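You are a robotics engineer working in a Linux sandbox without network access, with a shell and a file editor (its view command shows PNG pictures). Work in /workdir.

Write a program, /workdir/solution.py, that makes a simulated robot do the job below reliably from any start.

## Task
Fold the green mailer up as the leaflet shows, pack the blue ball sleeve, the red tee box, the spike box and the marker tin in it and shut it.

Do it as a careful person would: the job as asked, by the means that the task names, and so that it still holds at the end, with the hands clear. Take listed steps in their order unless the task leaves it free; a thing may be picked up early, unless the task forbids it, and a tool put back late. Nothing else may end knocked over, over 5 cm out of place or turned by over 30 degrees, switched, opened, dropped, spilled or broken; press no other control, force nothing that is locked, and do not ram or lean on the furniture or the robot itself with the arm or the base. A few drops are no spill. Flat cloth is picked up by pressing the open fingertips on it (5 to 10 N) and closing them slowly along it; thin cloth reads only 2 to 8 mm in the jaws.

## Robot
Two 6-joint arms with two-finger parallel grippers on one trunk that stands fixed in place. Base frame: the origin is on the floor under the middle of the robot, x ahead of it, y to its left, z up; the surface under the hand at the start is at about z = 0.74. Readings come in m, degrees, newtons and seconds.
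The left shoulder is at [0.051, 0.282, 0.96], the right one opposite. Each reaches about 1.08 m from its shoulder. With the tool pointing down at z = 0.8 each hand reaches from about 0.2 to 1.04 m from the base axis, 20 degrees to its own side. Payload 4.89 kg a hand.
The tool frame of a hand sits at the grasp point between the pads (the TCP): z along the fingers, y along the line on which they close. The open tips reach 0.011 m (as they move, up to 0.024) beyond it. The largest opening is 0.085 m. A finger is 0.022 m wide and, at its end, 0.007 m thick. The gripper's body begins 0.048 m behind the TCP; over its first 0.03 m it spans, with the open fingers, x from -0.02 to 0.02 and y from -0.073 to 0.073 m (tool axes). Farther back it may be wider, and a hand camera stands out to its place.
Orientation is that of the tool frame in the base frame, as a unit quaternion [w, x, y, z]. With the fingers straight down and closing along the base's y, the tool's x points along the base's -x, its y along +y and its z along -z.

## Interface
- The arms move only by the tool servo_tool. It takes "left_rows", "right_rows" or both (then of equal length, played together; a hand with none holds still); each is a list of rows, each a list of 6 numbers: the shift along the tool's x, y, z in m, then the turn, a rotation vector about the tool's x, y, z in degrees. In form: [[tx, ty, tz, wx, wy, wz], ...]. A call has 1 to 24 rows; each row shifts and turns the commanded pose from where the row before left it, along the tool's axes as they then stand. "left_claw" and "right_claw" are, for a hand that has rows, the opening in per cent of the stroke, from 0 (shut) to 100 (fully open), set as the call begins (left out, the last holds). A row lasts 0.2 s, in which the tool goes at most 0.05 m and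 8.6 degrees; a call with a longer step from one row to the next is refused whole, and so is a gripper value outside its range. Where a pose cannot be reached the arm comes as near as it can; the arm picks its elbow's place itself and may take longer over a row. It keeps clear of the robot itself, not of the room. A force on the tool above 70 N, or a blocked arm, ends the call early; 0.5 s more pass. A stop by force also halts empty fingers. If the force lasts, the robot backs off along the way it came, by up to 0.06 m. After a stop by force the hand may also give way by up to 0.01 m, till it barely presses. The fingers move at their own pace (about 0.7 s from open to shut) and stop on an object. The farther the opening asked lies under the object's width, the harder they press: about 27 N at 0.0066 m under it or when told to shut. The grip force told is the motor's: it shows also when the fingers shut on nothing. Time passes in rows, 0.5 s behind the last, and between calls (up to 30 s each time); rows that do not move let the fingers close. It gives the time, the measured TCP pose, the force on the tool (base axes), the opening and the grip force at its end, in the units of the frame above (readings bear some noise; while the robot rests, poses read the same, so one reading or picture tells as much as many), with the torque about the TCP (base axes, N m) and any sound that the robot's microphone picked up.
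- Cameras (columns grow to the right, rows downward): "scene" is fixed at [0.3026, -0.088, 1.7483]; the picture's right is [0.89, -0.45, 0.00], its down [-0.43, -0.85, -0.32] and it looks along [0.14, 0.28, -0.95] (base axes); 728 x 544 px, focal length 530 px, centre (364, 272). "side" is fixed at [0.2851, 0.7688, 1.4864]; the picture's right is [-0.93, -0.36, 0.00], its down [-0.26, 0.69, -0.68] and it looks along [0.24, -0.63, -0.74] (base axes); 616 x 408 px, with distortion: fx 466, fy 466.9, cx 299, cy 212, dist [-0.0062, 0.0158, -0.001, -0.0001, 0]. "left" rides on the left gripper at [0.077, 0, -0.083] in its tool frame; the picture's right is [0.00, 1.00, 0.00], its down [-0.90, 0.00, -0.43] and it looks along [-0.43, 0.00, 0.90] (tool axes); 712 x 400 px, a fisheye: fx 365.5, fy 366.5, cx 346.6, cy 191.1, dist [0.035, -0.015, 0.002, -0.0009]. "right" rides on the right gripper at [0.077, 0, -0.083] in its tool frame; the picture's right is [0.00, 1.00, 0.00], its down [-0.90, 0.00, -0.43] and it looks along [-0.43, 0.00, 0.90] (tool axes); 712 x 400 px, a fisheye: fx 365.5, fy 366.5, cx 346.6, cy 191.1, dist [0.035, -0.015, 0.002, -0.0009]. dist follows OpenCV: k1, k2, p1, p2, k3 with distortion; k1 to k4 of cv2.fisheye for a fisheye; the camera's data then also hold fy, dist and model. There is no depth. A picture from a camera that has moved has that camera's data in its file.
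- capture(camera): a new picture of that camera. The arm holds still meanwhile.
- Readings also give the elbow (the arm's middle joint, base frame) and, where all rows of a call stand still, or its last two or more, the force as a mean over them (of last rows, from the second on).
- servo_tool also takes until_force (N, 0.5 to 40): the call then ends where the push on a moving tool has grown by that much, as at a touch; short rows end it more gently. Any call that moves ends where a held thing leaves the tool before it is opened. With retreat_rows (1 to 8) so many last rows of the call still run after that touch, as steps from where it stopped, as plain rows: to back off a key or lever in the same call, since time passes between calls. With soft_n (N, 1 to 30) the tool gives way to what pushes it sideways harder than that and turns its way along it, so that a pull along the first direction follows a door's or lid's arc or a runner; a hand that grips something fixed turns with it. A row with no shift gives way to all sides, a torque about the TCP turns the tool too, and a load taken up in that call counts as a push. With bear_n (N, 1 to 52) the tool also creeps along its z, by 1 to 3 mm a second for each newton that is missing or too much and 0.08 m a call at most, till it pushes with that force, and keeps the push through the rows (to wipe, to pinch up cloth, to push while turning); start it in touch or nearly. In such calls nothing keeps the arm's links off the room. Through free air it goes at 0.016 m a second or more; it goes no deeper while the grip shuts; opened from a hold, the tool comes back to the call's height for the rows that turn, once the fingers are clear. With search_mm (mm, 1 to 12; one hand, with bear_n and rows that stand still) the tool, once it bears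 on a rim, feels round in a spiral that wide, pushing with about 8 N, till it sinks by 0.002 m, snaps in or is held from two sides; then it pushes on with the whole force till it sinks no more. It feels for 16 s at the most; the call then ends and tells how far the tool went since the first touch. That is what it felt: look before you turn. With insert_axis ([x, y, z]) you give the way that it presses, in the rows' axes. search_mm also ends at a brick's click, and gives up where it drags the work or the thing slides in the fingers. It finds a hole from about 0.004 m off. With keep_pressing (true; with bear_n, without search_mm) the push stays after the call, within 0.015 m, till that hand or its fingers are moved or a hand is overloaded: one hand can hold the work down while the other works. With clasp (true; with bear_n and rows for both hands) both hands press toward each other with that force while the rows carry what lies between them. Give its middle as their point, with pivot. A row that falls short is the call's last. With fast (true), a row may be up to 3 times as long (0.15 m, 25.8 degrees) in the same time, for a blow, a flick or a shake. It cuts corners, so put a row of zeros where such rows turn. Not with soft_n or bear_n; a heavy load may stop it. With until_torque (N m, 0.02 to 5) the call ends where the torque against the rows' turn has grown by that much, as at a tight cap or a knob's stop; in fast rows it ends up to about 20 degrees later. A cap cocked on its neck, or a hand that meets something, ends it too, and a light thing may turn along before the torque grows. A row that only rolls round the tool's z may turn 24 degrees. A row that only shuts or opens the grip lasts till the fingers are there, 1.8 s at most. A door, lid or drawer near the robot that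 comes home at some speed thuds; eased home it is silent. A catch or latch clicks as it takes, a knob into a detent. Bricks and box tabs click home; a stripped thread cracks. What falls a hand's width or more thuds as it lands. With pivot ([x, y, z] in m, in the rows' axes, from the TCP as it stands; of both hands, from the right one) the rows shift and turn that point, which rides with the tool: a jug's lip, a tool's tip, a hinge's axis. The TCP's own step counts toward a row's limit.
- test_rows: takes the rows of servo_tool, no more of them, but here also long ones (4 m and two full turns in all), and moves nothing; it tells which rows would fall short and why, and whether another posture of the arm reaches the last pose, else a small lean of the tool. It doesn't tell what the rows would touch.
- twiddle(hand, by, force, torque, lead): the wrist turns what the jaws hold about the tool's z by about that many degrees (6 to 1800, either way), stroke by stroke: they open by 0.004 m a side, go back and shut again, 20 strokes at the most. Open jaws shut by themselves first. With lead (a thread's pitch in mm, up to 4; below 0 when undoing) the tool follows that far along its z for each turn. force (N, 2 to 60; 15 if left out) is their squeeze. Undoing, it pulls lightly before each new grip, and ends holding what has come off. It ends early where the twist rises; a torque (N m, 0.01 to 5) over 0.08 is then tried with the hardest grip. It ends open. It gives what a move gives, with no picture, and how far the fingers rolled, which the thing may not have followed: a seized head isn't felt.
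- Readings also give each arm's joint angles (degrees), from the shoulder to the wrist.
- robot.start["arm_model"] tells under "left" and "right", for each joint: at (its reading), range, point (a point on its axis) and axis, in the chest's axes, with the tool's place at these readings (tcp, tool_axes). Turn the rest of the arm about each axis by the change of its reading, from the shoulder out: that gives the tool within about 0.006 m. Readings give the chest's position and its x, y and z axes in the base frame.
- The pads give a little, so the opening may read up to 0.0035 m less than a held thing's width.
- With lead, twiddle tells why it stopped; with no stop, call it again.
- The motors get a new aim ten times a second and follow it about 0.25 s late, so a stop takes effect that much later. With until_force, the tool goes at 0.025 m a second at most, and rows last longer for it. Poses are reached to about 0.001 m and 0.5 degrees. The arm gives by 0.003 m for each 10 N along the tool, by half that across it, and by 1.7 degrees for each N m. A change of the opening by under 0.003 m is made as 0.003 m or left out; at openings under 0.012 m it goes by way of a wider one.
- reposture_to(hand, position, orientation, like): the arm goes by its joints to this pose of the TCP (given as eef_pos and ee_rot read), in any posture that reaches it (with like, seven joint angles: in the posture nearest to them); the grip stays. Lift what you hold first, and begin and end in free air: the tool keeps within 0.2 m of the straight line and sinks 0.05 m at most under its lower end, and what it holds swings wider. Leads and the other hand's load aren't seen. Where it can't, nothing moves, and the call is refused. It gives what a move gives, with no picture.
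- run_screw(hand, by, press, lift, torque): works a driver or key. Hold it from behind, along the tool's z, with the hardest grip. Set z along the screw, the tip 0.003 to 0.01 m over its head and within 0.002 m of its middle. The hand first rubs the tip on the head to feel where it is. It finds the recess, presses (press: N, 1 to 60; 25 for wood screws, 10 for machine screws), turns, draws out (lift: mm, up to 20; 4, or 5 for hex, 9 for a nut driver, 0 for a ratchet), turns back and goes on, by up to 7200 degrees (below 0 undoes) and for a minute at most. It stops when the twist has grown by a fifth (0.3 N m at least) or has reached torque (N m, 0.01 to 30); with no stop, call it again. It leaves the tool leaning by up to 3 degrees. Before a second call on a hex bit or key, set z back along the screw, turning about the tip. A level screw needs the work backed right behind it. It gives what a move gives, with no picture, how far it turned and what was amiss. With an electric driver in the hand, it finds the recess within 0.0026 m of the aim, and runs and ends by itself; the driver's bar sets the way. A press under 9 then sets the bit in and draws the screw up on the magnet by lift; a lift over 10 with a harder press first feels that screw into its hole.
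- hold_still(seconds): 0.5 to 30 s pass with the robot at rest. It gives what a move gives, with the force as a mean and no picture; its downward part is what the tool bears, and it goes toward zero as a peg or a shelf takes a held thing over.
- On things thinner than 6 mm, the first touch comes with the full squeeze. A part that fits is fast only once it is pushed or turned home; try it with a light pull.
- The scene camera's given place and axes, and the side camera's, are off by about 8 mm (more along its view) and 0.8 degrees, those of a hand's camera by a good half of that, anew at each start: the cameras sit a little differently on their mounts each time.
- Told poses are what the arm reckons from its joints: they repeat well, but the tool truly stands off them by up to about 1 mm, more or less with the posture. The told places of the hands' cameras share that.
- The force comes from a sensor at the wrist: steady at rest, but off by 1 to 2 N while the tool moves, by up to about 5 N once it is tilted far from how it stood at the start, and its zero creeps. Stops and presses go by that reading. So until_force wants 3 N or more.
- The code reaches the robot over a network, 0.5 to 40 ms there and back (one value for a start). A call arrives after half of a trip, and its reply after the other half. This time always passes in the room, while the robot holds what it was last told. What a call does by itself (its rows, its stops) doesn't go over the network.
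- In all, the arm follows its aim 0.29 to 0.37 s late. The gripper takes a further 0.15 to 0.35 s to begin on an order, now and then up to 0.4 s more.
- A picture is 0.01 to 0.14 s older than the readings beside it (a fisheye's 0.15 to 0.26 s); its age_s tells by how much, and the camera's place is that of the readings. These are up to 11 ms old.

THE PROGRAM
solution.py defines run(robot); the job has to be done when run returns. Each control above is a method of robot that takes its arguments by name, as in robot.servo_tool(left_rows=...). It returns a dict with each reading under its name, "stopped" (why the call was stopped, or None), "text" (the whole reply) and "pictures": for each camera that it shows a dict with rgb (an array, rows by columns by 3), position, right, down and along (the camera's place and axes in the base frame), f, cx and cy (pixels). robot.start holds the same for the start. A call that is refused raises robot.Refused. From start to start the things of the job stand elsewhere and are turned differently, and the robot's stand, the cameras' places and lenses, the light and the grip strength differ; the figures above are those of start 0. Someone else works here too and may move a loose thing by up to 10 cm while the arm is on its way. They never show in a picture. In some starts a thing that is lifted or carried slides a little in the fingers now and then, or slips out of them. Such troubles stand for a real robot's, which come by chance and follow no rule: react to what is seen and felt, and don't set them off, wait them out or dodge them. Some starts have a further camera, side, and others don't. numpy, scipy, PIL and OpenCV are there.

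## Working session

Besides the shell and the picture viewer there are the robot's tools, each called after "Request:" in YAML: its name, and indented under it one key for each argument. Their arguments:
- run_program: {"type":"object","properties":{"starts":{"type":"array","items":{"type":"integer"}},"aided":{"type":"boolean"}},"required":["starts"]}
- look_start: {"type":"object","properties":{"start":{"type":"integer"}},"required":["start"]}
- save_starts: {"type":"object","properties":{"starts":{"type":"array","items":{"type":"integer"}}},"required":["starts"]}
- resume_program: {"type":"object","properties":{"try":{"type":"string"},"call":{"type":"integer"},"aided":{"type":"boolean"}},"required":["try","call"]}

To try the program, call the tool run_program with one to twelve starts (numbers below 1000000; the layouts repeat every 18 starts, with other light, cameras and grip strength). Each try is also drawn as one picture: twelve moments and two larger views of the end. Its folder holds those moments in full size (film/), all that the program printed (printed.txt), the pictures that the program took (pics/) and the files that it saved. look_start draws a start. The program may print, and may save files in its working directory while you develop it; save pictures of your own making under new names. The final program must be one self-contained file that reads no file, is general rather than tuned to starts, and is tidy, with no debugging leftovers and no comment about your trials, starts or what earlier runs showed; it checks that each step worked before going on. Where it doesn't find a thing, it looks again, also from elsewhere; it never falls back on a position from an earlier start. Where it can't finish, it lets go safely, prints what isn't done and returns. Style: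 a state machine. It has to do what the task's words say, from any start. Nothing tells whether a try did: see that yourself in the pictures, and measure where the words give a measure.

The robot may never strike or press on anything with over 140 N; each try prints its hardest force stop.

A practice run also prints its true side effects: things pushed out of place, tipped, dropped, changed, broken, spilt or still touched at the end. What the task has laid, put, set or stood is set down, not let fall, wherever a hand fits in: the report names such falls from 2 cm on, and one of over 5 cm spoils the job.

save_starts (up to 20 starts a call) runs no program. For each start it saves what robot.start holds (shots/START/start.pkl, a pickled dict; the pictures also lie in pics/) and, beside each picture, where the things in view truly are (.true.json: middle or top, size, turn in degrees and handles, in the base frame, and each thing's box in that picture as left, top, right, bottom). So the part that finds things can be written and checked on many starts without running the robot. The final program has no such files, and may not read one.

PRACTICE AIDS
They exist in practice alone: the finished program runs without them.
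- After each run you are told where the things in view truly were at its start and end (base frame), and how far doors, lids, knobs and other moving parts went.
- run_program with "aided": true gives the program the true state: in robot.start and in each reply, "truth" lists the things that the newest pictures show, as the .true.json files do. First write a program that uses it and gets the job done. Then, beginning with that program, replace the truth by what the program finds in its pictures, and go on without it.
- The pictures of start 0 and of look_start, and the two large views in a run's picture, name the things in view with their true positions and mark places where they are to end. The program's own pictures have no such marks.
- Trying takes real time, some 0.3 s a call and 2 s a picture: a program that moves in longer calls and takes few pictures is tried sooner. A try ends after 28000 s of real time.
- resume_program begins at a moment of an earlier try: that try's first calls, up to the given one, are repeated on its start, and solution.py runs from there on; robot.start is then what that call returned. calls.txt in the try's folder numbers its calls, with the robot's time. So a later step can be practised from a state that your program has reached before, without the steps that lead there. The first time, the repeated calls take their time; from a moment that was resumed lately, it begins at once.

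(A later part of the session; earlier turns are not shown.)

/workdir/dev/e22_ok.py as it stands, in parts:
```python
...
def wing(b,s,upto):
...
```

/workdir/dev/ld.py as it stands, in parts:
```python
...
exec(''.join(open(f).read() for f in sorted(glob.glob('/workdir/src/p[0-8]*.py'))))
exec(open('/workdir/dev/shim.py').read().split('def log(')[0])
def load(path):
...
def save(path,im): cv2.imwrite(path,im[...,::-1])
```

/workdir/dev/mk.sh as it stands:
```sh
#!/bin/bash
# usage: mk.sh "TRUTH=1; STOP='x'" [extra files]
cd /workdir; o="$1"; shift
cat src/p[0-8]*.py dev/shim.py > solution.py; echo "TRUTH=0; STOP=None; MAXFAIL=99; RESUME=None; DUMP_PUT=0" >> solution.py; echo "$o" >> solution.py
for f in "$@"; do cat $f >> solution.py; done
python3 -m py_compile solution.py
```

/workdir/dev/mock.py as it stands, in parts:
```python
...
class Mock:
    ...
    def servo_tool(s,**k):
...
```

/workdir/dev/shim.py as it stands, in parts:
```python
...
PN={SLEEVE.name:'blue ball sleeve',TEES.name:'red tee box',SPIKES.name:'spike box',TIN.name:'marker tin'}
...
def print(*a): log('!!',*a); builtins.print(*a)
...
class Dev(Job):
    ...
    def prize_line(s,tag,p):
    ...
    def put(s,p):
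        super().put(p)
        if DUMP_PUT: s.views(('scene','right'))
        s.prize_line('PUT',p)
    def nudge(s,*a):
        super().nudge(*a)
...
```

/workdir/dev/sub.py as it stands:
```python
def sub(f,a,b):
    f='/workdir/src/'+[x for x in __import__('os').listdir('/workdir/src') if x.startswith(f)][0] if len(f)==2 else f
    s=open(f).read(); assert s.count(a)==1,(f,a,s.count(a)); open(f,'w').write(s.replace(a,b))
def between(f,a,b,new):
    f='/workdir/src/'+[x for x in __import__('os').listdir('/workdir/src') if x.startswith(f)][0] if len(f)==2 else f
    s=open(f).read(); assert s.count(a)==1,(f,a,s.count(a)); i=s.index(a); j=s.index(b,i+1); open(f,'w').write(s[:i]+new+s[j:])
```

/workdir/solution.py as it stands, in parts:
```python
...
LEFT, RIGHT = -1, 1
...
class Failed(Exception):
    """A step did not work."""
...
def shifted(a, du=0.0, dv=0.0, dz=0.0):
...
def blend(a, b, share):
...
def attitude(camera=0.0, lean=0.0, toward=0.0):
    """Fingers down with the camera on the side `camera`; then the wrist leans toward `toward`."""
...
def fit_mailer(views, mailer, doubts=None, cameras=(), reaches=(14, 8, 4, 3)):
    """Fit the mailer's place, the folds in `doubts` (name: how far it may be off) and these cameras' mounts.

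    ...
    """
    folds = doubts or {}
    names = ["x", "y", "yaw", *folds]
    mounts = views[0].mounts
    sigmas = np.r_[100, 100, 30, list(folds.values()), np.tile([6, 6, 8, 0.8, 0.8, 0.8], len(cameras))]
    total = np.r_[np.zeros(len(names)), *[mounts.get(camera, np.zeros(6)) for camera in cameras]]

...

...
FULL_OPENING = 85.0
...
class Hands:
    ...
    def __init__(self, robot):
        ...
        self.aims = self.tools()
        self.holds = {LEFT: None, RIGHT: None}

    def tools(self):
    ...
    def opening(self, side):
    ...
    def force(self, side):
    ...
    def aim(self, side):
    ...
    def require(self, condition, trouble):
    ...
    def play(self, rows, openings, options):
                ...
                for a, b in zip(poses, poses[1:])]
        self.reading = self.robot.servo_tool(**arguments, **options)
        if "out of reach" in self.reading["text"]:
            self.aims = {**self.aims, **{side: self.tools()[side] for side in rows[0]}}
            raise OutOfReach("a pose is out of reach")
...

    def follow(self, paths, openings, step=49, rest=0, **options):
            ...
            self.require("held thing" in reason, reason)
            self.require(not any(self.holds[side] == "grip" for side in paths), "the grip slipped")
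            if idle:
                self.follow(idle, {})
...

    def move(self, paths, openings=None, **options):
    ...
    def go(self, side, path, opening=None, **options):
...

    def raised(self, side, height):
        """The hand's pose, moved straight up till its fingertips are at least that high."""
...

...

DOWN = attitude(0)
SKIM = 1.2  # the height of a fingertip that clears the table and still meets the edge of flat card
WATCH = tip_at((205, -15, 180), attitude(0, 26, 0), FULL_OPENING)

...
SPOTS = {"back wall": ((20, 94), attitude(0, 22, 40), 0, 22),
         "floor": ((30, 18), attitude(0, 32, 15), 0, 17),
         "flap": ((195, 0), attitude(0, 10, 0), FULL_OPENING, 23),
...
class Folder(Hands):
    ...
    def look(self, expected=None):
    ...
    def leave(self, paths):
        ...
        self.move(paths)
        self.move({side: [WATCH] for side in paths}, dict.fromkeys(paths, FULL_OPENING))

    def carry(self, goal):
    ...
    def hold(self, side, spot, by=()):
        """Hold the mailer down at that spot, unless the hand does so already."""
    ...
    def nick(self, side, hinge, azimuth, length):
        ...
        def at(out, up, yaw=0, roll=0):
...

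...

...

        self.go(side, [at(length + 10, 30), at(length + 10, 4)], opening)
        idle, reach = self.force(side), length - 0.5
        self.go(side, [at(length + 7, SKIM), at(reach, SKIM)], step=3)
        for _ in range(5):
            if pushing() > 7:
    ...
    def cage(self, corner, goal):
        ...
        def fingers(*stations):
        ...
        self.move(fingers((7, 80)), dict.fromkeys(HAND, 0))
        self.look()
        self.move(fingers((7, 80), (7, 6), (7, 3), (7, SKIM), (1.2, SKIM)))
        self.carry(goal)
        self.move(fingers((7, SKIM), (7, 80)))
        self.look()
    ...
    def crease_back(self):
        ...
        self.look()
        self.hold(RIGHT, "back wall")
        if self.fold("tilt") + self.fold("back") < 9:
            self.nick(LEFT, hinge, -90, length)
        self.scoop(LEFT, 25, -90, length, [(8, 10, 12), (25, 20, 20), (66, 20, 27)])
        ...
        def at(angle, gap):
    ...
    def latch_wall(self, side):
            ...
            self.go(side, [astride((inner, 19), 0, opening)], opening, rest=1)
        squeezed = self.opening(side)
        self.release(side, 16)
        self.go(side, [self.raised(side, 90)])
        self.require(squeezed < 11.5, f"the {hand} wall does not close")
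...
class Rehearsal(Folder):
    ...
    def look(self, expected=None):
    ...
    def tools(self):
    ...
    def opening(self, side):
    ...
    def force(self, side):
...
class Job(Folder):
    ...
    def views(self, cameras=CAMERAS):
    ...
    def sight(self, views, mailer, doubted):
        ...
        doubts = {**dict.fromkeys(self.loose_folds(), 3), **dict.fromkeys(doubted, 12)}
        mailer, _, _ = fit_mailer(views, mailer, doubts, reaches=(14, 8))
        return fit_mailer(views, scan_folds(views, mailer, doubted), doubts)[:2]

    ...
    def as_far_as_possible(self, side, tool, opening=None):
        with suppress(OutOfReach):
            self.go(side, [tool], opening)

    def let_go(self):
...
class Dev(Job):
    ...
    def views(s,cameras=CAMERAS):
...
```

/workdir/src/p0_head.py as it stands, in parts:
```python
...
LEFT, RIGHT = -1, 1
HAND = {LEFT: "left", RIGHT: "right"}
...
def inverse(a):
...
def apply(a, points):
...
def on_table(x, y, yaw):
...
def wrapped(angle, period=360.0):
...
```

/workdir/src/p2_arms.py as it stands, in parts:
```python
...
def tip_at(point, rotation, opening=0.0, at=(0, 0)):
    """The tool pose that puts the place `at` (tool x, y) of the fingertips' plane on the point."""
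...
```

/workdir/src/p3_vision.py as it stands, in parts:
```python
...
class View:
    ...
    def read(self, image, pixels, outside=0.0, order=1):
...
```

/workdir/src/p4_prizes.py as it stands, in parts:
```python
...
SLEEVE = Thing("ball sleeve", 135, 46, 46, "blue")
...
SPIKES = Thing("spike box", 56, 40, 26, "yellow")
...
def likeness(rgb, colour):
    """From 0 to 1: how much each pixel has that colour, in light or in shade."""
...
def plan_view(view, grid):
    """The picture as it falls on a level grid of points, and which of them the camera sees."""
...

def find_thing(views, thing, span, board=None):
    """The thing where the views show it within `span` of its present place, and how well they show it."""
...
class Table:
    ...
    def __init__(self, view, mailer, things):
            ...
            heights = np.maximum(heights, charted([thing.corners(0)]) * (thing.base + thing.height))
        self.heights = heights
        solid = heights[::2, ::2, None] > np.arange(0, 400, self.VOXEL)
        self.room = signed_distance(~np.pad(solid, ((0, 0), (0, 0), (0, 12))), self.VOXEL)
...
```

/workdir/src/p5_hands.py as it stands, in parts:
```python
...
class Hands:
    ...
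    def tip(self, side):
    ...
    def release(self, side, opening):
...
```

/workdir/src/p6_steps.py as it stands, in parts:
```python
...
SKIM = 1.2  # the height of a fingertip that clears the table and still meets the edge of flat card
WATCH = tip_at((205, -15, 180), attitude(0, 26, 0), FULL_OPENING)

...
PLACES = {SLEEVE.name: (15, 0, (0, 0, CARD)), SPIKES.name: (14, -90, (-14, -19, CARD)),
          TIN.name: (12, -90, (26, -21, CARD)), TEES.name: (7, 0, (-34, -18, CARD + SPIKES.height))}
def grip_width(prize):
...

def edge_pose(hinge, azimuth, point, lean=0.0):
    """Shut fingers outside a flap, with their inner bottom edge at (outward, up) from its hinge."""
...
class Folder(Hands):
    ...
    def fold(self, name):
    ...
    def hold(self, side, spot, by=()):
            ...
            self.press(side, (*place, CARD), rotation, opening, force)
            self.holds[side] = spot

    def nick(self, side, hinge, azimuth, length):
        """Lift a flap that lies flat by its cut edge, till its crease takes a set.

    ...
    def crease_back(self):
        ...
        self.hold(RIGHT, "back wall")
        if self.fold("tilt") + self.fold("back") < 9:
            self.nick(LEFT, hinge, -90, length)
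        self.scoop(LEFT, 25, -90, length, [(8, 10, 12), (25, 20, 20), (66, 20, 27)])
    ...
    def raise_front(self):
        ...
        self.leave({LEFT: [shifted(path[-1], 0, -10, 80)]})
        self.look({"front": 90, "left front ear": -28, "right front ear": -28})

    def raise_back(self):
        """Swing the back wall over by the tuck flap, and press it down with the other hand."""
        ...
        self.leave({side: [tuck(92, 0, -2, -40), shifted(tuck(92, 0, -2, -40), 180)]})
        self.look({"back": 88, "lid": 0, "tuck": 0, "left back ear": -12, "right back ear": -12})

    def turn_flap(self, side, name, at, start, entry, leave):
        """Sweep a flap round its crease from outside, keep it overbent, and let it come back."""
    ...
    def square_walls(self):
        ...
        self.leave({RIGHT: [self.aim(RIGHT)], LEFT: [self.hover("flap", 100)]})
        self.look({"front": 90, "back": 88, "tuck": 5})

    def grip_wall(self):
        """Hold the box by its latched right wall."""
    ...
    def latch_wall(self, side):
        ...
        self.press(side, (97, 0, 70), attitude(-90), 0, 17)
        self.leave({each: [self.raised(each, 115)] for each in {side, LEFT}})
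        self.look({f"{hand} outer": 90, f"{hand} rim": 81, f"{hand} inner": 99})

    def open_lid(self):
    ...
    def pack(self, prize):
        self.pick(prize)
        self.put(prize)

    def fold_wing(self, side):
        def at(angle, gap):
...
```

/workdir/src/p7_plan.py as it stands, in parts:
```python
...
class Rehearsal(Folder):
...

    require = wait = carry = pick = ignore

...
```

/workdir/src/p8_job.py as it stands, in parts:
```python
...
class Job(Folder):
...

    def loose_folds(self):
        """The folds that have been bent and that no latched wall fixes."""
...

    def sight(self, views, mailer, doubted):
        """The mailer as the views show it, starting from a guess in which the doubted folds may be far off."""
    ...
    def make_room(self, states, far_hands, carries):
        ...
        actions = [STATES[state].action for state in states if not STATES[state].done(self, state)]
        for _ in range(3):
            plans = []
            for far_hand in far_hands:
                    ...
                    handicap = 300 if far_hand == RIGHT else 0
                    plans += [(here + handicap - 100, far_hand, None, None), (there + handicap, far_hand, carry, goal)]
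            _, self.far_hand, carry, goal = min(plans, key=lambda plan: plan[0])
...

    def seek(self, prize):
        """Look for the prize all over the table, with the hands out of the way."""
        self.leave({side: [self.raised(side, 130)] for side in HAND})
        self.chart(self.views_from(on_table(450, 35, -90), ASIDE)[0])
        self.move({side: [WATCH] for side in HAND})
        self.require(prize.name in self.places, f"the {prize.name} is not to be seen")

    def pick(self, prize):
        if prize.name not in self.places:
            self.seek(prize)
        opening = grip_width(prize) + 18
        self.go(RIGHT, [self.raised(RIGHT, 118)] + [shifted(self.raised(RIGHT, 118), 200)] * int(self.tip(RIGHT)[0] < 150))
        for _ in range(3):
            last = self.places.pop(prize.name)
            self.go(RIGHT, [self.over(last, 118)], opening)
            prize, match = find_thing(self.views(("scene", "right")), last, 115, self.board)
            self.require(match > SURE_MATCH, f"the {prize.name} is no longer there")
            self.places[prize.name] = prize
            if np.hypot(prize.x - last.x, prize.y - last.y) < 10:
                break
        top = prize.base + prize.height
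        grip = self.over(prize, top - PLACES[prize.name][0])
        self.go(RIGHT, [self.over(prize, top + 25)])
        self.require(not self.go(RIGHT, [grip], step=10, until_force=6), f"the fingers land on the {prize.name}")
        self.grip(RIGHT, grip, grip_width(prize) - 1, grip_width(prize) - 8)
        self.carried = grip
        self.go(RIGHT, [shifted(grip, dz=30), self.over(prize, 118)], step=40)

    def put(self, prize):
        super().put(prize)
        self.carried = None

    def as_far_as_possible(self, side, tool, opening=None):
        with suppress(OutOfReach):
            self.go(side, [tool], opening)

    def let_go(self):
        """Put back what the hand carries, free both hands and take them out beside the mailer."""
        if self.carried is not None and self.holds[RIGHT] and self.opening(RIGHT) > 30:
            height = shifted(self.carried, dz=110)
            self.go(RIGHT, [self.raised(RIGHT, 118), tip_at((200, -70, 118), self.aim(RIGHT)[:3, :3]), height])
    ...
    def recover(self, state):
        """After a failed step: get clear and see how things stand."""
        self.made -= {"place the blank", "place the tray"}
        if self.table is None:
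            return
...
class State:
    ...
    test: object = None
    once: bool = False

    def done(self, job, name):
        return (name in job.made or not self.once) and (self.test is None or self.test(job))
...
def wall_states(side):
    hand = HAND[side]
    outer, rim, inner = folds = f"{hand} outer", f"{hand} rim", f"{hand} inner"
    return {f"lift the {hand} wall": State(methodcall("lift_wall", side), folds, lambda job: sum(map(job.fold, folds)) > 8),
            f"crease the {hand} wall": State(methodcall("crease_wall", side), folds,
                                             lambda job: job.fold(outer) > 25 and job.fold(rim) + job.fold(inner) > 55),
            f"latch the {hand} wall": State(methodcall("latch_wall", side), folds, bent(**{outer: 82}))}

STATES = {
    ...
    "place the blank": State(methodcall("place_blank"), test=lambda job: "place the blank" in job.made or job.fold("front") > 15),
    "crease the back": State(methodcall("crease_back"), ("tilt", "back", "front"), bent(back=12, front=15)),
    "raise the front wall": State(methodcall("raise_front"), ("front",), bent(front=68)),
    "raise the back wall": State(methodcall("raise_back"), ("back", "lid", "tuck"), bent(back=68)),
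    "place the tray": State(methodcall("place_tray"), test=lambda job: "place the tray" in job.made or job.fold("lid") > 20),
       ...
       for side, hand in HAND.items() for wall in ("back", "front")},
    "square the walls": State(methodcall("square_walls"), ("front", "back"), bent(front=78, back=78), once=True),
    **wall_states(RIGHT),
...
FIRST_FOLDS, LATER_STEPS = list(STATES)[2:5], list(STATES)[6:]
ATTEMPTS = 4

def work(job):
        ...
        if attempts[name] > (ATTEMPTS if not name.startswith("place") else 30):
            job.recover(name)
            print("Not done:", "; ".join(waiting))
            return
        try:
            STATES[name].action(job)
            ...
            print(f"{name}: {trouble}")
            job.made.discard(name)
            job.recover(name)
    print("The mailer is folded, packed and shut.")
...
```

```bash
cd /workdir; cat > /tmp/b.py <<'E'
exec(open('/workdir/dev/ld.py').read())
ims=[]
for d in sorted(glob.glob('/workdir/runs/061_start*')):
    row=[]
    for f in sorted(glob.glob(d+'/d/*.pkl')):
        q=pickle.load(open(f,'rb'))
        if len(q['pics'])!=2 or q['state'] not in [p.name for p in PRIZES]: continue
        q=load(f); m=q['m']; tool=inverse(m.frame)@q['tools'][RIGHT]
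        if tool[0,3]>150: continue
        p=[p for p in PRIZES if p.name==q['state']][0]; _,cam,(u,v,z)=PLACES[p.name]
        x,y,_=apply(m.frame,(u,v,0)); g=replace(p,x=x,y=y,yaw=m.yaw,base=z)
        t=q['truth'][PN[p.name]]; out=[]
        for vs in (q['views'],q['views'][:1],q['views'][1:]):
            r,s=find_thing(vs,g,30)
            out.append('%5.1f %5.1f %4.0f m%.2f |'%(r.x-t['centre'][0]*1000,r.y-t['centre'][1]*1000,wrapped(r.yaw-t['yaw'],180),s))
        print(d[-3:],'%-12s'%p.name,*out)
        if d[-3:]=='109': ims.append(q['views'])
E
cat >> /tmp/b.py <<'E'
top=np.hstack([cv2.resize(np.clip(v[1].rgb,0,255).astype(np.uint8),None,fx=.6,fy=.6) for v in ims])
save('/tmp/o.png',top)
E
python3 /tmp/b.py
```

```text
108 ball sleeve   -1.4   0.3   -0 m0.97 |  -8.4 -12.7   -0 m0.29 |  -1.4   1.3   -0 m0.97 |
109 ball sleeve   -5.3   2.3    6 m0.69 | -34.3  20.3   -0 m0.18 |  -7.3  -1.7    6 m0.70 |
109 spike box     -6.8   5.3    3 m0.88 | -11.8 -18.7   -1 m0.27 |  -6.8   5.3    3 m0.88 |
109 marker tin     1.0   0.6  -39 m0.90 |   3.0  -4.4  -39 m0.23 |  -2.0   1.6  -39 m0.94 |
109 tee box       -6.2   6.6    3 m0.58 | -42.2 -19.4    1 m0.26 |  -7.2   6.6    1 m0.59 |
110 ball sleeve    4.6  -9.5   -3 m0.57 | -32.4  -8.5   29 m0.24 |   4.6  -9.5   -3 m0.57 |
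110 spike box      4.6  -1.1   -1 m0.42 | -19.4 -13.1  -89 m0.31 |  13.6  -9.1  -89 m0.46 |
110 marker tin     1.0  -1.0  -24 m0.63 | -14.0 -26.0  -24 m0.19 |   1.0  -1.0  -24 m0.63 |
110 tee box        7.4  -8.7   -1 m0.81 | -27.6  -3.7   23 m0.29 |   7.4  -8.7   -1 m0.81 |
111 ball sleeve   -0.5   1.3    0 m0.67 |  -0.5   2.3    2 m0.40 |   4.5  -8.7   -2 m0.70 |
111 spike box      1.1   0.3    2 m0.63 |   1.1  -0.7    2 m0.65 |   6.1  -2.7    2 m0.56 |
111 marker tin    -1.2   1.7  -41 m0.83 |  -3.2 -10.3  -41 m0.09 |  -1.2   1.7  -41 m0.83 |
111 tee box        9.7  -4.4    0 m0.76 |  -9.3  -6.4    6 m0.38 |   9.7  -3.4    0 m0.76 |
113 ball sleeve  -11.8  -5.5   -0 m0.81 | -38.8 -37.5  -12 m0.06 | -11.8  -5.5   -0 m0.81 |
113 spike box     -2.8   2.5   -1 m0.49 | -29.8 -41.5    1 m0.09 |  -2.8   2.5   -1 m0.49 |
113 marker tin     1.4   0.9  -15 m0.75 | -26.6 -41.1  -15 m0.01 |   1.4   0.9  -15 m0.75 |
113 tee box      -15.9 -20.7  -88 m0.48 | -30.9 -40.7    2 m0.11 |  -5.9   3.3   -0 m0.57 |
115 ball sleeve  -13.2  -7.1    0 m0.72 | -36.2  33.9   32 m0.16 | -13.2  -7.1    0 m0.72 |
115 spike box    -33.0   8.8    0 m0.54 | -41.0  -7.2   -8 m0.24 |  -9.0   3.8    0 m0.47 |
115 marker tin     1.8   0.3   67 m0.48 | -36.2   3.3   67 m0.08 |   1.8   0.3   67 m0.48 |
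115 tee box      -20.9 -35.5  -82 m0.48 | -42.9  10.5    2 m0.26 |  -7.9   1.5    2 m0.60 |
```

View /tmp/o.png

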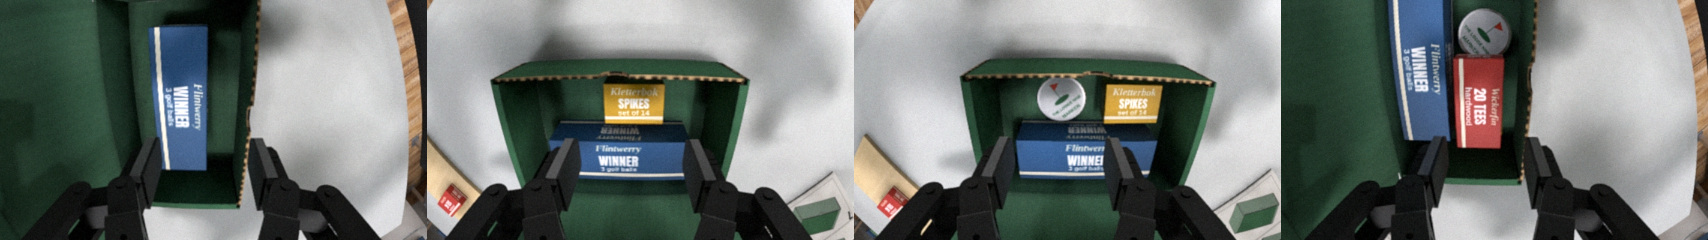

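```bash
cd /workdir; cat > /tmp/b.py <<'E'
exec(open('/workdir/dev/ld.py').read())
def cover(view,thing):
    u,v=np.meshgrid(*(np.linspace(-.4,.4,20)*s for s in (thing.length,thing.width)))
    pts=apply(on_table(thing.x,thing.y,thing.yaw),np.stack([u,v,0*u+thing.base+thing.height],-1))
    rgb,_=plan_view(view,pts)
    return likeness(rgb,thing.colour).mean()
END={SLEEVE.name:(0,32),SPIKES.name:(-39,-19)}
for d in sorted(glob.glob('/workdir/runs/061_start*')):
    for f in sorted(glob.glob(d+'/d/*.pkl')):
        q=pickle.load(open(f,'rb'))
        if len(q['pics'])!=2 or not (q['state'] in [p.name for p in PRIZES] or 'push' in q['state']): continue
        q=load(f); m=q['m']; tool=inverse(m.frame)@q['tools'][RIGHT]
        if tool[0,3]>150: continue
        out=[]
        for p in PRIZES:
            _,cam,(u,v,z)=PLACES[p.name]
            for (u,v) in [(u,v)]+([END[p.name]] if p.name in END else []):
                x,y,_=apply(m.frame,(u,v,0)); g=replace(p,x=x,y=y,yaw=m.yaw,base=z)
                out.append('%.2f'%cover(q['views'][1],g))
            out.append('|')
        print(d[-3:],'%-26s'%q['state'],*out)
E
python3 /tmp/b.py
```

```text
108 ball sleeve                0.69 0.10 | 0.00 0.00 | 0.45 | 0.00 |
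109 ball sleeve                0.73 0.09 | 0.00 0.00 | 0.02 | 0.00 |
109 push the sleeve back       0.56 0.55 | 0.00 0.00 | 0.00 | 0.00 |
109 spike box                  0.49 0.54 | 0.46 0.32 | 0.01 | 0.00 |
109 push the spike box aside   0.52 0.52 | 0.27 0.40 | 0.00 | 0.00 |
109 marker tin                 0.50 0.47 | 0.29 0.39 | 0.86 | 0.00 |
109 tee box                    0.27 0.69 | 0.00 0.00 | 0.78 | 0.65 |
110 ball sleeve                0.71 0.21 | 0.00 0.00 | 0.14 | 0.00 |
110 push the sleeve back       0.49 0.53 | 0.00 0.00 | 0.00 | 0.00 |
110 spike box                  0.33 0.57 | 0.48 0.32 | 0.01 | 0.00 |
110 push the spike box aside   0.30 0.51 | 0.29 0.43 | 0.00 | 0.00 |
110 marker tin                 0.32 0.48 | 0.31 0.44 | 0.84 | 0.00 |
110 tee box                    0.20 0.69 | 0.00 0.00 | 0.89 | 0.63 |
111 ball sleeve                0.72 0.20 | 0.00 0.00 | 0.10 | 0.00 |
111 push the sleeve back       0.54 0.54 | 0.00 0.00 | 0.00 | 0.00 |
111 spike box                  0.47 0.55 | 0.46 0.32 | 0.01 | 0.00 |
111 push the spike box aside   0.52 0.52 | 0.27 0.43 | 0.00 | 0.00 |
111 marker tin                 0.47 0.43 | 0.26 0.42 | 0.83 | 0.00 |
111 tee box                    0.17 0.74 | 0.00 0.00 | 0.68 | 0.67 |
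113 ball sleeve                0.68 0.16 | 0.00 0.00 | 0.02 | 0.00 |
113 push the sleeve back       0.53 0.60 | 0.00 0.00 | 0.00 | 0.00 |
113 spike box                  0.39 0.57 | 0.49 0.33 | 0.00 | 0.00 |
113 push the spike box aside   0.43 0.58 | 0.29 0.45 | 0.00 | 0.00 |
113 marker tin                 0.39 0.51 | 0.32 0.46 | 0.84 | 0.00 |
113 tee box                    0.24 0.70 | 0.00 0.00 | 0.85 | 0.66 |
115 ball sleeve                0.74 0.13 | 0.00 0.00 | 0.02 | 0.00 |
115 push the sleeve back       0.53 0.58 | 0.00 0.00 | 0.00 | 0.00 |
115 spike box                  0.39 0.53 | 0.55 0.36 | 0.00 | 0.00 |
115 push the spike box aside   0.44 0.56 | 0.29 0.47 | 0.00 | 0.00 |
115 marker tin                 0.40 0.48 | 0.29 0.45 | 0.80 | 0.00 |
115 tee box                    0.25 0.70 | 0.00 0.00 | 0.80 | 0.67 |
```

```bash
cd /workdir; cp -r src dev/src_061; cat > /tmp/e.py <<'E'
exec(open('/workdir/dev/sub.py').read())
# hands
sub('p5','''        self.holds = {LEFT: None, RIGHT: None}
''','''        self.holds, self.clicks = {LEFT: None, RIGHT: None}, 0
''')
sub('p5','''        self.reading = self.robot.servo_tool(**arguments, **options)
''','''        self.reading = self.robot.servo_tool(**arguments, **options)
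        self.clicks += self.reading["text"].partition("heard:")[2].count("click")
''')
sub('p5','''            self.require(not any(self.holds[side] == "grip" for side in paths), "the grip slipped")
''','''            for side in paths:
                if self.holds[side] == "grip":
                    self.holds[side] = None
                    raise Failed("the grip slipped")
''')
sub('p5','''    def raised(self, side, height):''','''    def settle(self, side, tool, heights):
        """Come down on the pose by these heights, and take out what the free arm stands off its aim."""
        for height in heights:
            self.aims[side] = blend(self.aims[side], self.tools()[side], 0.55)
            self.go(side, [shifted(tool, dz=height)])

    def raised(self, side, height):''')
# nick
sub('p6','SKIM = 1.2 ','SKIM = 1.0 ')
sub('p6','''        self.go(side, [at(length + 10, 30), at(length + 10, 4)], opening)
        idle, reach = self.force(side), length - 0.5
        self.go(side, [at(length + 7, SKIM), at(reach, SKIM)], step=3)
''','''        self.go(side, [at(length + 10, 30), at(length + 10, 7)], opening)
        self.settle(side, at(length + 7, SKIM), (4, 2, 1, 0))
        idle, reach = self.force(side), length - 0.5
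        self.go(side, [at(reach, SKIM)], step=3)
''')
sub('p6','''        self.move(fingers((7, 80), (7, 6), (7, 3), (7, SKIM), (1.2, SKIM)))
''','''        self.move(fingers((7, 80), (7, 7)))
        for side, (notch,) in fingers((7, SKIM)).items():
            self.settle(side, notch, (3, 1.5, 0.3))
        self.move(fingers((1.2, SKIM + 0.3)))
''')
sub('p6','self.move(fingers((7, SKIM), (7, 80)))','self.move(fingers((7, SKIM + 1), (7, 80)))')
sub('p6','"floor": ((30, 18), attitude(0, 32, 15), 0, 17)','"floor": ((30, 31), attitude(0, 32, 20), 0, 21)')
sub('p6','''        self.move({side: [WATCH] for side in paths}, dict.fromkeys(paths, FULL_OPENING))
''','''        with suppress(OutOfReach):
            self.move({side: [WATCH] for side in paths}, dict.fromkeys(paths, FULL_OPENING))
''')
sub('p6','''        self.look()
        self.hold(RIGHT, "back wall")
''','''        self.hold(RIGHT, "back wall")
        self.look()
''')
# latch
sub('p6','''        squeezed = self.opening(side)
''','''        squeezed = self.opening(side)
        self.go(side, [shifted(self.aim(side), dz=-DRAG)], step=2, rest=1)
''')
sub('p6','DOWN = attitude(0)\n','DOWN = attitude(0)\nDRAG = 5\n')
# vision: pinning
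sub('p3','''    folds = doubts or {}
    names = ["x", "y", "yaw", *folds]
    mounts = views[0].mounts
    sigmas = np.r_[100, 100, 30, list(folds.values()), np.tile([6, 6, 8, 0.8, 0.8, 0.8], len(cameras))]
''','''    doubts = {"x": 100, "y": 100, "yaw": 30, **(doubts or {})}
    names, mounts = list(doubts), views[0].mounts
    sigmas = np.r_[list(doubts.values()), np.tile([6, 6, 8, 0.8, 0.8, 0.8], len(cameras))]
''')
sub('p8','''        mailer, _, _ = fit_mailer(views, mailer, doubts, reaches=(14, 8))
''','''        if "grip" in self.holds.values() and self.carried is None:
            doubts.update(x=0.01, y=0.01, yaw=0.01)
        mailer, _, _ = fit_mailer(views, mailer, doubts, reaches=(14, 8))
''')
E
python3 /tmp/e.py; dev/mk.sh "TRUTH=0; STOP='open the lid'; MAXFAIL=2; RESUME=('061_start112',293)"; grep -n "RESUME" solution.py | tail -1
```

```text
1760:TRUTH=0; STOP='open the lid'; MAXFAIL=2; RESUME=('061_start112',293)
```

Request:
resume_program:
  try: "061_start112"
  call: 293
  aided: true

```text
start 112: the program ran to its end; ended at 482 s after 26 calls; force stops 0; side effects: prize box right side is still touched; prize box right inner is still touched; picture: runs/062_start112/film.png
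truly, at the start (base frame, m): green mailer middle [0.429, 0.252, 0.741], turned -90.0 degrees; blue ball sleeve middle [0.549, -0.045, 0.772], turned -19.0 degrees; green mailer inside top [0.433, 0.252, 0.743], turned -90.0 degrees; red tee box middle [0.524, -0.119, 0.76], turned -19.0 degrees; spike box middle [0.457, -0.177, 0.762], turned -19.0 degrees; marker tin middle [0.543, -0.206, 0.759], turned -19.0 degrees; mailer leaflet middle [0.863, 0.317, 0.873], turned -69.0 degrees; green mailer tuck flap middle [0.692, 0.253, 0.741], turned to -0.0 degrees (shut 90.0, open 0.0); green mailer left lid wing middle [0.607, 0.367, 0.741], turned to 0.0 degrees (shut 90.0, open 0.0); green mailer lid middle [0.607, 0.253, 0.741], turned to -0.0 degrees (shut 90.0, open 0.0); green mailer left back ear middle [0.517, 0.375, 0.741], turned to 0.0 degrees (shut 90.0, open 0.0); green mailer back wall middle [0.519, 0.253, 0.741], turned to -0.0 degrees (shut 90.0, open 0.0); green mailer right lid wing middle [0.608, 0.139, 0.741], turned to 0.0 degrees (shut 90.0, open 0.0); prize goods board middle [0.524, -0.119, 0.744], turned -19.0 degrees; green mailer right back ear middle [0.518, 0.13, 0.741], turned to 0.0 degrees (shut 90.0, open 0.0); green mailer left outer wall middle [0.428, 0.387, 0.741], turned to -0.0 degrees (shut 90.0, open 0.0)
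truly, at the end (base frame, m): green mailer middle [0.434, 0.224, 0.742], turned -127.0 degrees; blue ball sleeve middle [0.549, -0.045, 0.772], turned -19.0 degrees; green mailer inside top [0.437, 0.221, 0.744], turned -127.0 degrees; red tee box middle [0.524, -0.119, 0.76], turned -19.0 degrees; spike box middle [0.457, -0.177, 0.762], turned -19.0 degrees; marker tin middle [0.543, -0.206, 0.759], turned -19.0 degrees; green mailer right wall top middle [0.375, 0.146, 0.81], turned to 85.2 degrees (shut 90.0, open 0.0); green mailer right inner wall middle [0.377, 0.148, 0.777], turned to 95.2 degrees (shut 90.0, open 0.0); green mailer right outer wall middle [0.373, 0.143, 0.776], turned to 89.7 degrees (shut 90.0, open 0.0); green mailer right back ear middle [0.401, 0.127, 0.775], turned to 89.5 degrees (shut 90.0, open 0.0); green mailer right front ear middle [0.35, 0.165, 0.775], turned to 89.5 degrees (shut 90.0, open 0.0); green mailer right lid wing middle [0.411, 0.098, 0.865], turned to -0.1 degrees (shut 90.0, open 0.0); green mailer back wall middle [0.479, 0.189, 0.776], turned to 88.9 degrees (shut 90.0, open 0.0); green mailer front wall middle [0.388, 0.258, 0.775], turned to 89.2 degrees (shut 90.0, open 0.0); green mailer lid middle [0.48, 0.189, 0.864], turned to 1.0 degrees (shut 90.0, open 0.0); green mailer left lid wing middle [0.549, 0.281, 0.863], turned to 0.0 degrees (shut 90.0, open 0.0)
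truly, parts that move: green mailer tuck flap turns from 90 (shut) to 0 (open) degrees: -0 at the start, -38.4 to 3.1 on the way, 2.5 at the end; green mailer left lid wing turns from 90 (shut) to 0 (open) degrees: 0 at the start, 0 to 0.1 on the way, 0 at the end; green mailer lid turns from 90 (shut) to 0 (open) degrees: -0 at the start, -24.7 to 10.6 on the way, 1 at the end; green mailer left back ear turns from 90 (shut) to 0 (open) degrees: 0 at the start, -12.7 to 153.2 on the way, 89.5 at the end; green mailer back wall turns from 90 (shut) to 0 (open) degrees: -0 at the start, -0 to 148.3 on the way, 88.9 at the end; green mailer right lid wing turns from 90 (shut) to 0 (open) degrees: 0 at the start, -0.2 to 0.2 on the way, -0.1 at the end; green mailer right back ear turns from 90 (shut) to 0 (open) degrees: 0 at the start, -27.9 to 154.7 on the way, 89.5 at the end; green mailer left outer wall turns from 90 (shut) to 0 (open) degrees: -0 at the start, -0.4 to 90.4 on the way, 89.6 at the end
```

```bash
cd /workdir; cut -c1-150 runs/062*/log.txt | grep -v "latch_wall R" | tail -n +9 | head -60
```

```text
#303 t463 latch_wall L(87.6 0.1 25.2) F(4.9 0.1 3.5) w31.9 Lri=78 Lin=74 | -2 -2 2 y-0 t0 (r4)
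#304 t464 latch_wall L(90.6 0.4 22.2) F(4.4 -0.5 3.5) w26.0 Lri=81 Lin=79 | -2 -2 2 y-0 t0 (r4)
#305 t466 latch_wall L(94.5 0.3 20.9) F(3.7 1.0 5.6) w19.6 Lin=88 | -2 -2 2 y-0 t0 (r4)
#306 t467 latch_wall L(96.0 0.2 21.0) F(3.1 -1.4 6.2) w16.8 Lri=75 Lin=97 | -2 -2 2 y-0 t0 (r3)
#307 t468 latch_wall L(97.6 -0.1 21.1) F(3.7 0.8 5.7) w13.2 Lfrea=90 Lri=70 Lin=105 | -2 -2 2 y-0 t0 (r4)
#308 t470 latch_wall L(99.1 0.3 20.6) F(4.8 -0.3 4.4) w9.2 Lin=110 | -2 -2 2 y-0 t0 (r4)
#309 t471 latch_wall L(98.8 0.8 18.0) F(4.5 -1.2 9.5) w9.2 Lri=74 Lin=106 | -2 -2 2 y-0 t0 (r4)
#310 t474 release L(99.5 0.7 17.7) F(0.0 -0.1 -0.1) w16.1 | -4 -2 2 y-0 t0
#311 t475 latch_wall L(97.4 -0.6 86.8) F(1.0 0.3 -0.1) w16.1 | -4 -2 2 y-0 t0
#312 t476 press L(96.3 0.1 74.3) F(0.9 -0.1 0.2) w0.0 | -4 -2 2 y-0 t0
#313 t477 press L(97.1 0.4 70.1) F(-1.7 -3.3 16.5) w0.0 Lri=81 Lin=98 | -4 -2 2 y-0 t0 heard: click, click
#314 t478 leave L(97.1 -0.1 109.0) F(0.7 0.4 -1.1) w0.0 | -4 -1 2 y-0 t0
#315 t481 leave L(205.4 -14.9 179.8) F(1.2 0.2 -0.8) w84.8 ba=89 fr=89 | -4 -2 2 y-0 t0
   LOOK v28 err (4.0 2.0 0.0) seen 0.79 Lbaea=105/90 Lri=93/81 Rbaea=102/90 Rfrea=99/90
===== open the lid #319 t482
END t482
```

```bash
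cd /workdir; cat > /tmp/e.py <<'E'
exec(open('/workdir/dev/sub.py').read())
sub('p6','DOWN = attitude(0)\nDRAG = 5\n','DOWN = attitude(0)\n')
sub('p6','''        self.go(side, [shifted(self.aim(side), dz=-DRAG)], step=2, rest=1)
''','''        self.go(side, [shifted(self.aim(side), dz=-8)], step=2, rest=1)
''')
sub('p6','''        hand = HAND[side]
        self.hold_for_wall(side)
        _, lean, opening = closing(53, 41, 40, 29)
''','''        hand, self.clicks = HAND[side], 0
        self.hold_for_wall(side)
        _, lean, opening = closing(53, 41, 40, 29)
''')
sub('p6','''        self.leave({each: [self.raised(each, 115)] for each in {side, LEFT}})
        self.look({f"{hand} outer": 90, f"{hand} rim": 81, f"{hand} inner": 99})
''','''        self.require(self.clicks, f"the tabs of the {hand} wall do not click home")
        self.mailer.folds.update({f"{hand} outer": 90, f"{hand} rim": 83, f"{hand} inner": 97,
                                  f"{hand} back ear": 90, f"{hand} front ear": 90})
        self.leave({each: [self.raised(each, 115)] for each in {side, LEFT}})
        self.look()
''')
sub('p6','''            self.holds[side] = spot
''','''            self.holds[side] = spot
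            crease = self.fold("tilt") + self.fold("back")
            self.mailer.folds.update({"tilt": 0, "back": 0, "tilt" if spot == "back wall" else "back": crease})
''')
sub('p6','''        if self.fold("tilt") + self.fold("back") < 9:
''','''        if self.fold("tilt") < 9:
''')
sub('p6','''        self.look({"front": 90, "left front ear": -28, "right front ear": -28})
''','''        self.look({"front": 90, "left front ear": -28, "right front ear": -28})
        self.require(self.fold("front") > 75, "the front wall springs back")
''')
sub('p6','''"left back ear": -12, "right back ear": -12})
''','''"left back ear": -12, "right back ear": -12})
        self.require(self.fold("back") > 72, "the back wall springs back")
''')
between('p6','    def pick(self, prize):','    def nudge(','''    def pick(self, prize):
        raise NotImplementedError

    def shows(self, prize):
        raise NotImplementedError

    def put(self, prize):
        """Set the gripped prize down in the box."""
        depth, camera, (u, v, floor) = PLACES[prize.name]
        width, foot = grip_width(prize), prize.height - depth

        def at(u, v, z):
            return tip_at((u, v, z), attitude(camera), width)

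        self.go(RIGHT, [past_lid(self.aim(RIGHT)), past_lid(at(u, -60, TRAVEL))], step=40)
        self.look()
        self.go(RIGHT, [at(u, -30, TRAVEL), at(u, min(v, -4), foot + 78)], step=40)
        touched = self.go(RIGHT, [at(u, v, foot + 62), at(u, v, foot + floor - 6)], step=10, until_force=4)
        self.require(touched and self.tip(RIGHT)[2] < foot + floor + 12, f"the {prize.name} does not go down")
        self.release(RIGHT, width + 6)
        self.go(RIGHT, [self.raised(RIGHT, 70), at(u, -22, TRAVEL)])

''')
sub('p6','''        self.pick(prize)
        self.put(prize)
''','''        self.pick(prize)
        self.put(prize)
        self.require(self.shows(prize), f"the {prize.name} is not in the box")
''')
sub('p6','''def edge_pose(hinge''','''def past_lid(tool):
    """The pose moved out to where a carried prize clears the open lid's wing."""
    return shifted(tool, max(0, 240 - tool[0, 3]))


def edge_pose(hinge''')
sub('p6','''WATCH = tip_at''','''TRAVEL = 118  # the height of the fingertips at which a carried prize clears the walls
WATCH = tip_at''')
sub('p7','carry = pick = ignore','carry = pick = shows = ignore')
sub('p4','''        self.heights = heights
''','')
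sub('p4','''def find_thing(''','''def coverage(view, thing):
    """The share of the thing's top that has its colour in the picture."""
    u, v = np.meshgrid(*(np.linspace(-0.4, 0.4, 20) * size for size in (thing.length, thing.width)))
    top = np.stack([u, v, np.full_like(u, thing.base + thing.height)], -1)
    return likeness(plan_view(view, apply(on_table(thing.x, thing.y, thing.yaw), top))[0], thing.colour).mean()


def find_thing(''')
# job
between('p8','    def loose_folds(self):','    def sight(','''    def latched(self, hand):
        return self.fold(f"{hand} outer") > 82 and self.fold(f"{hand} rim") + self.fold(f"{hand} inner") > 160

    def loose_folds(self):
        """The folds that have been bent and that no latched wall fixes."""
        latched = [hand for hand in HAND.values() if self.latched(hand)]
        return [name for name in self.mailer.folds if name in ("lid", "tuck", "left wing", "right wing")
                or not (len(latched) == 2 or name.split()[0] in latched or name == "tilt")]

''')
sub('p8','''        for _ in range(3):
            plans = []''','''        for reluctance in (100, 400, 900):
            plans = []''')
sub('p8','(here + handicap - 100, far_hand','(here + handicap - reluctance, far_hand')
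between('p8','    def seek(self, prize):','    def as_far_as','''    def seek(self, prize):
        """Look for the prize all over the table, with the hands out of the way."""
        self.leave({side: [self.raised(side, 130)] for side in HAND})
        self.chart(self.views_from(on_table(450, 35, -90), ASIDE)[0])
        self.leave({side: [WATCH] for side in HAND})

    def shows(self, prize):
        """Whether the right hand's camera sees the prize at its place in the box."""
        _, camera, (u, v, floor) = PLACES[prize.name]
        self.go(RIGHT, [tip_at((u, -22, TRAVEL), attitude(camera), grip_width(prize))])
        x, y, _ = apply(self.frame, (u, v, 0))
        return coverage(self.views(["right"])[0], replace(prize, x=x, y=y, yaw=self.mailer.yaw, base=floor)) > 0.22

    def pick(self, prize):
        """Grip the prize where the pictures from right above it show it, and lift it."""
        last, width = self.places[prize.name], grip_width(prize)
        self.go(RIGHT, [self.raised(RIGHT, TRAVEL), past_lid(self.raised(RIGHT, TRAVEL)),
                        past_lid(self.over(last, TRAVEL))], width + 18)
        for _ in range(3):
            last = self.places.pop(prize.name)
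            self.go(RIGHT, [self.over(last, TRAVEL)])
            prize, match = find_thing(self.views(("scene", "right")), last, 115, self.board)
            self.require(match > SURE_MATCH, f"the {prize.name} is no longer there")
            self.places[prize.name] = prize
            if np.hypot(prize.x - last.x, prize.y - last.y) < 10:
                break
        top = prize.base + prize.height
        grip = self.over(prize, top - PLACES[prize.name][0])
        self.go(RIGHT, [self.over(prize, top + 25)])
        self.require(not self.go(RIGHT, [grip], step=10, until_force=6), f"the fingers land on the {prize.name}")
        self.grip(RIGHT, grip, width - 1, width - 8)
        self.carried = self.aims[RIGHT]
        self.go(RIGHT, [shifted(grip, dz=30), self.over(prize, TRAVEL)], step=40)

    def pack(self, prize):
        if prize.name not in self.places:
            self.seek(prize)
        if prize.name in self.places:
            super().pack(prize)
            self.carried = None
        else:
            self.require(self.shows(prize), f"the {prize.name} is not to be seen")

''')
between('p8','        if self.carried is not None and self.holds[RIGHT]','        self.carried = None\n        for side','''        if self.carried is not None and self.holds[RIGHT]:
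            origin = inverse(self.frame) @ self.carried
            here, there = self.raised(RIGHT, TRAVEL), shifted(origin, dz=TRAVEL - origin[2, 3] + 20)
            self.go(RIGHT, [here, past_lid(here), past_lid(there), there], step=40)
            self.go(RIGHT, [shifted(origin, dz=-4)], step=10, until_force=4)
''')
sub('p8','''        self.made -= {"place the blank", "place the tray"}
''','''        self.made -= {state, STATES[state].again, "place the blank", "place the tray"}
''')
sub('p8','''            job.made.discard(name)
''','')
sub('p8','''    once: bool = False
''','''    once: bool = False
    again: str = ""
''')
sub('p8','''lambda job: job.fold(outer) > 25 and job.fold(rim) + job.fold(inner) > 55),''','''lambda job: job.fold(outer) > 25 and job.fold(rim) + job.fold(inner) > 55, once=True),''')
sub('p8','''folds, bent(**{outer: 82}))}''','''folds, methodcall("latched", hand), again=f"crease the {hand} wall")}''')
sub('p8','''("tilt", "back", "front"), bent(back=12, front=15)),''','''("tilt", "back", "front"),
                             lambda job: job.fold("tilt") + job.fold("back") > 12 and job.fold("front") > 15),''')
sub('p8','''("front",), bent(front=68)),''','''("tilt", "back", "front"), bent(front=45), once=True),''')
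sub('p8','''("back", "lid", "tuck"), bent(back=68)),''','''("tilt", "back", "lid", "tuck"), bent(back=45), once=True),''')
sub('p8','''("front", "back"), bent(front=78, back=78), once=True),''','''("front", "back"), once=True),''')
sub('p6','''        self.look({"front": 90, "back": 88, "tuck": 5})
''','''        self.look({"front": 90, "back": 88, "tuck": 5})
        self.require(min(self.fold("front"), self.fold("back")) > 78, "a wall leans outward")
''')
sub('p8','ATTEMPTS = 4','ATTEMPTS = 5')
sub('/workdir/dev/shim.py','''        if DUMP_PUT: s.views(('scene','right'))
        s.prize_line('PUT',p)
''','''    def shows(s,p):
        r=super().shows(p); s.prize_line('PUT',p); return r
''')
E
python3 /tmp/e.py; dev/mk.sh "TRUTH=0; MAXFAIL=4"; sed -n '/def let_go/,/^def methodcall/p' src/p8_job.py
```

```text
    def let_go(self):
        """Put back what the hand carries, free both hands and take them out beside the mailer."""
        if self.carried is not None and self.holds[RIGHT]:
            origin = inverse(self.frame) @ self.carried
            here, there = self.raised(RIGHT, TRAVEL), shifted(origin, dz=TRAVEL - origin[2, 3] + 20)
            self.go(RIGHT, [here, past_lid(here), past_lid(there), there], step=40)
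            self.go(RIGHT, [shifted(origin, dz=-4)], step=10, until_force=4)
        self.carried = None
        for side in sorted(HAND, key=lambda side: self.holds[side] in SPOTS):
            if self.holds[side] == "grip":
                self.release(side, min(self.opening(side) + 22, FULL_OPENING))
            self.holds[side] = None
            if self.tip(side)[0] < 170 or self.tip(side)[2] < 150:
                self.as_far_as_possible(side, self.aim(side) @ pose(position=(0, 0, -45)))
                self.as_far_as_possible(side, self.raised(side, 280 if self.tip(side)[0] < 170 else 150))
                self.as_far_as_possible(side, shifted(self.aim(side), max(0, 205 - self.tip(side)[0])))
            self.as_far_as_possible(side, WATCH, FULL_OPENING)

    def recover(self, state):
        """After a failed step: get clear and see how things stand."""
        self.made -= {state, STATES[state].again, "place the blank", "place the tray"}
        if self.table is None:
            return
        for action in (self.let_go, self.let_go, lambda: self.look({name: self.fold(name) for name in STATES[state].folds})):
            try:
                action()
            except Failed as trouble:
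                print(f"while recovering: {trouble}")


def methodcall(name, *first):
```

```bash
cd /workdir; cat > /tmp/e.py <<'E'
exec(open('/workdir/dev/sub.py').read())
sub('p8','''{state, STATES[state].again, "place the blank"''','''{state, "place the blank"''')
sub('p8','''            job.recover(name)
    print("The mailer''','''            job.recover(name)
            if not STATES[name].done(job, name):
                job.made.discard(STATES[name].again)
    print("The mailer''')
E
python3 /tmp/e.py; dev/mk.sh "TRUTH=0; MAXFAIL=4"
```

```text
(no output)
```

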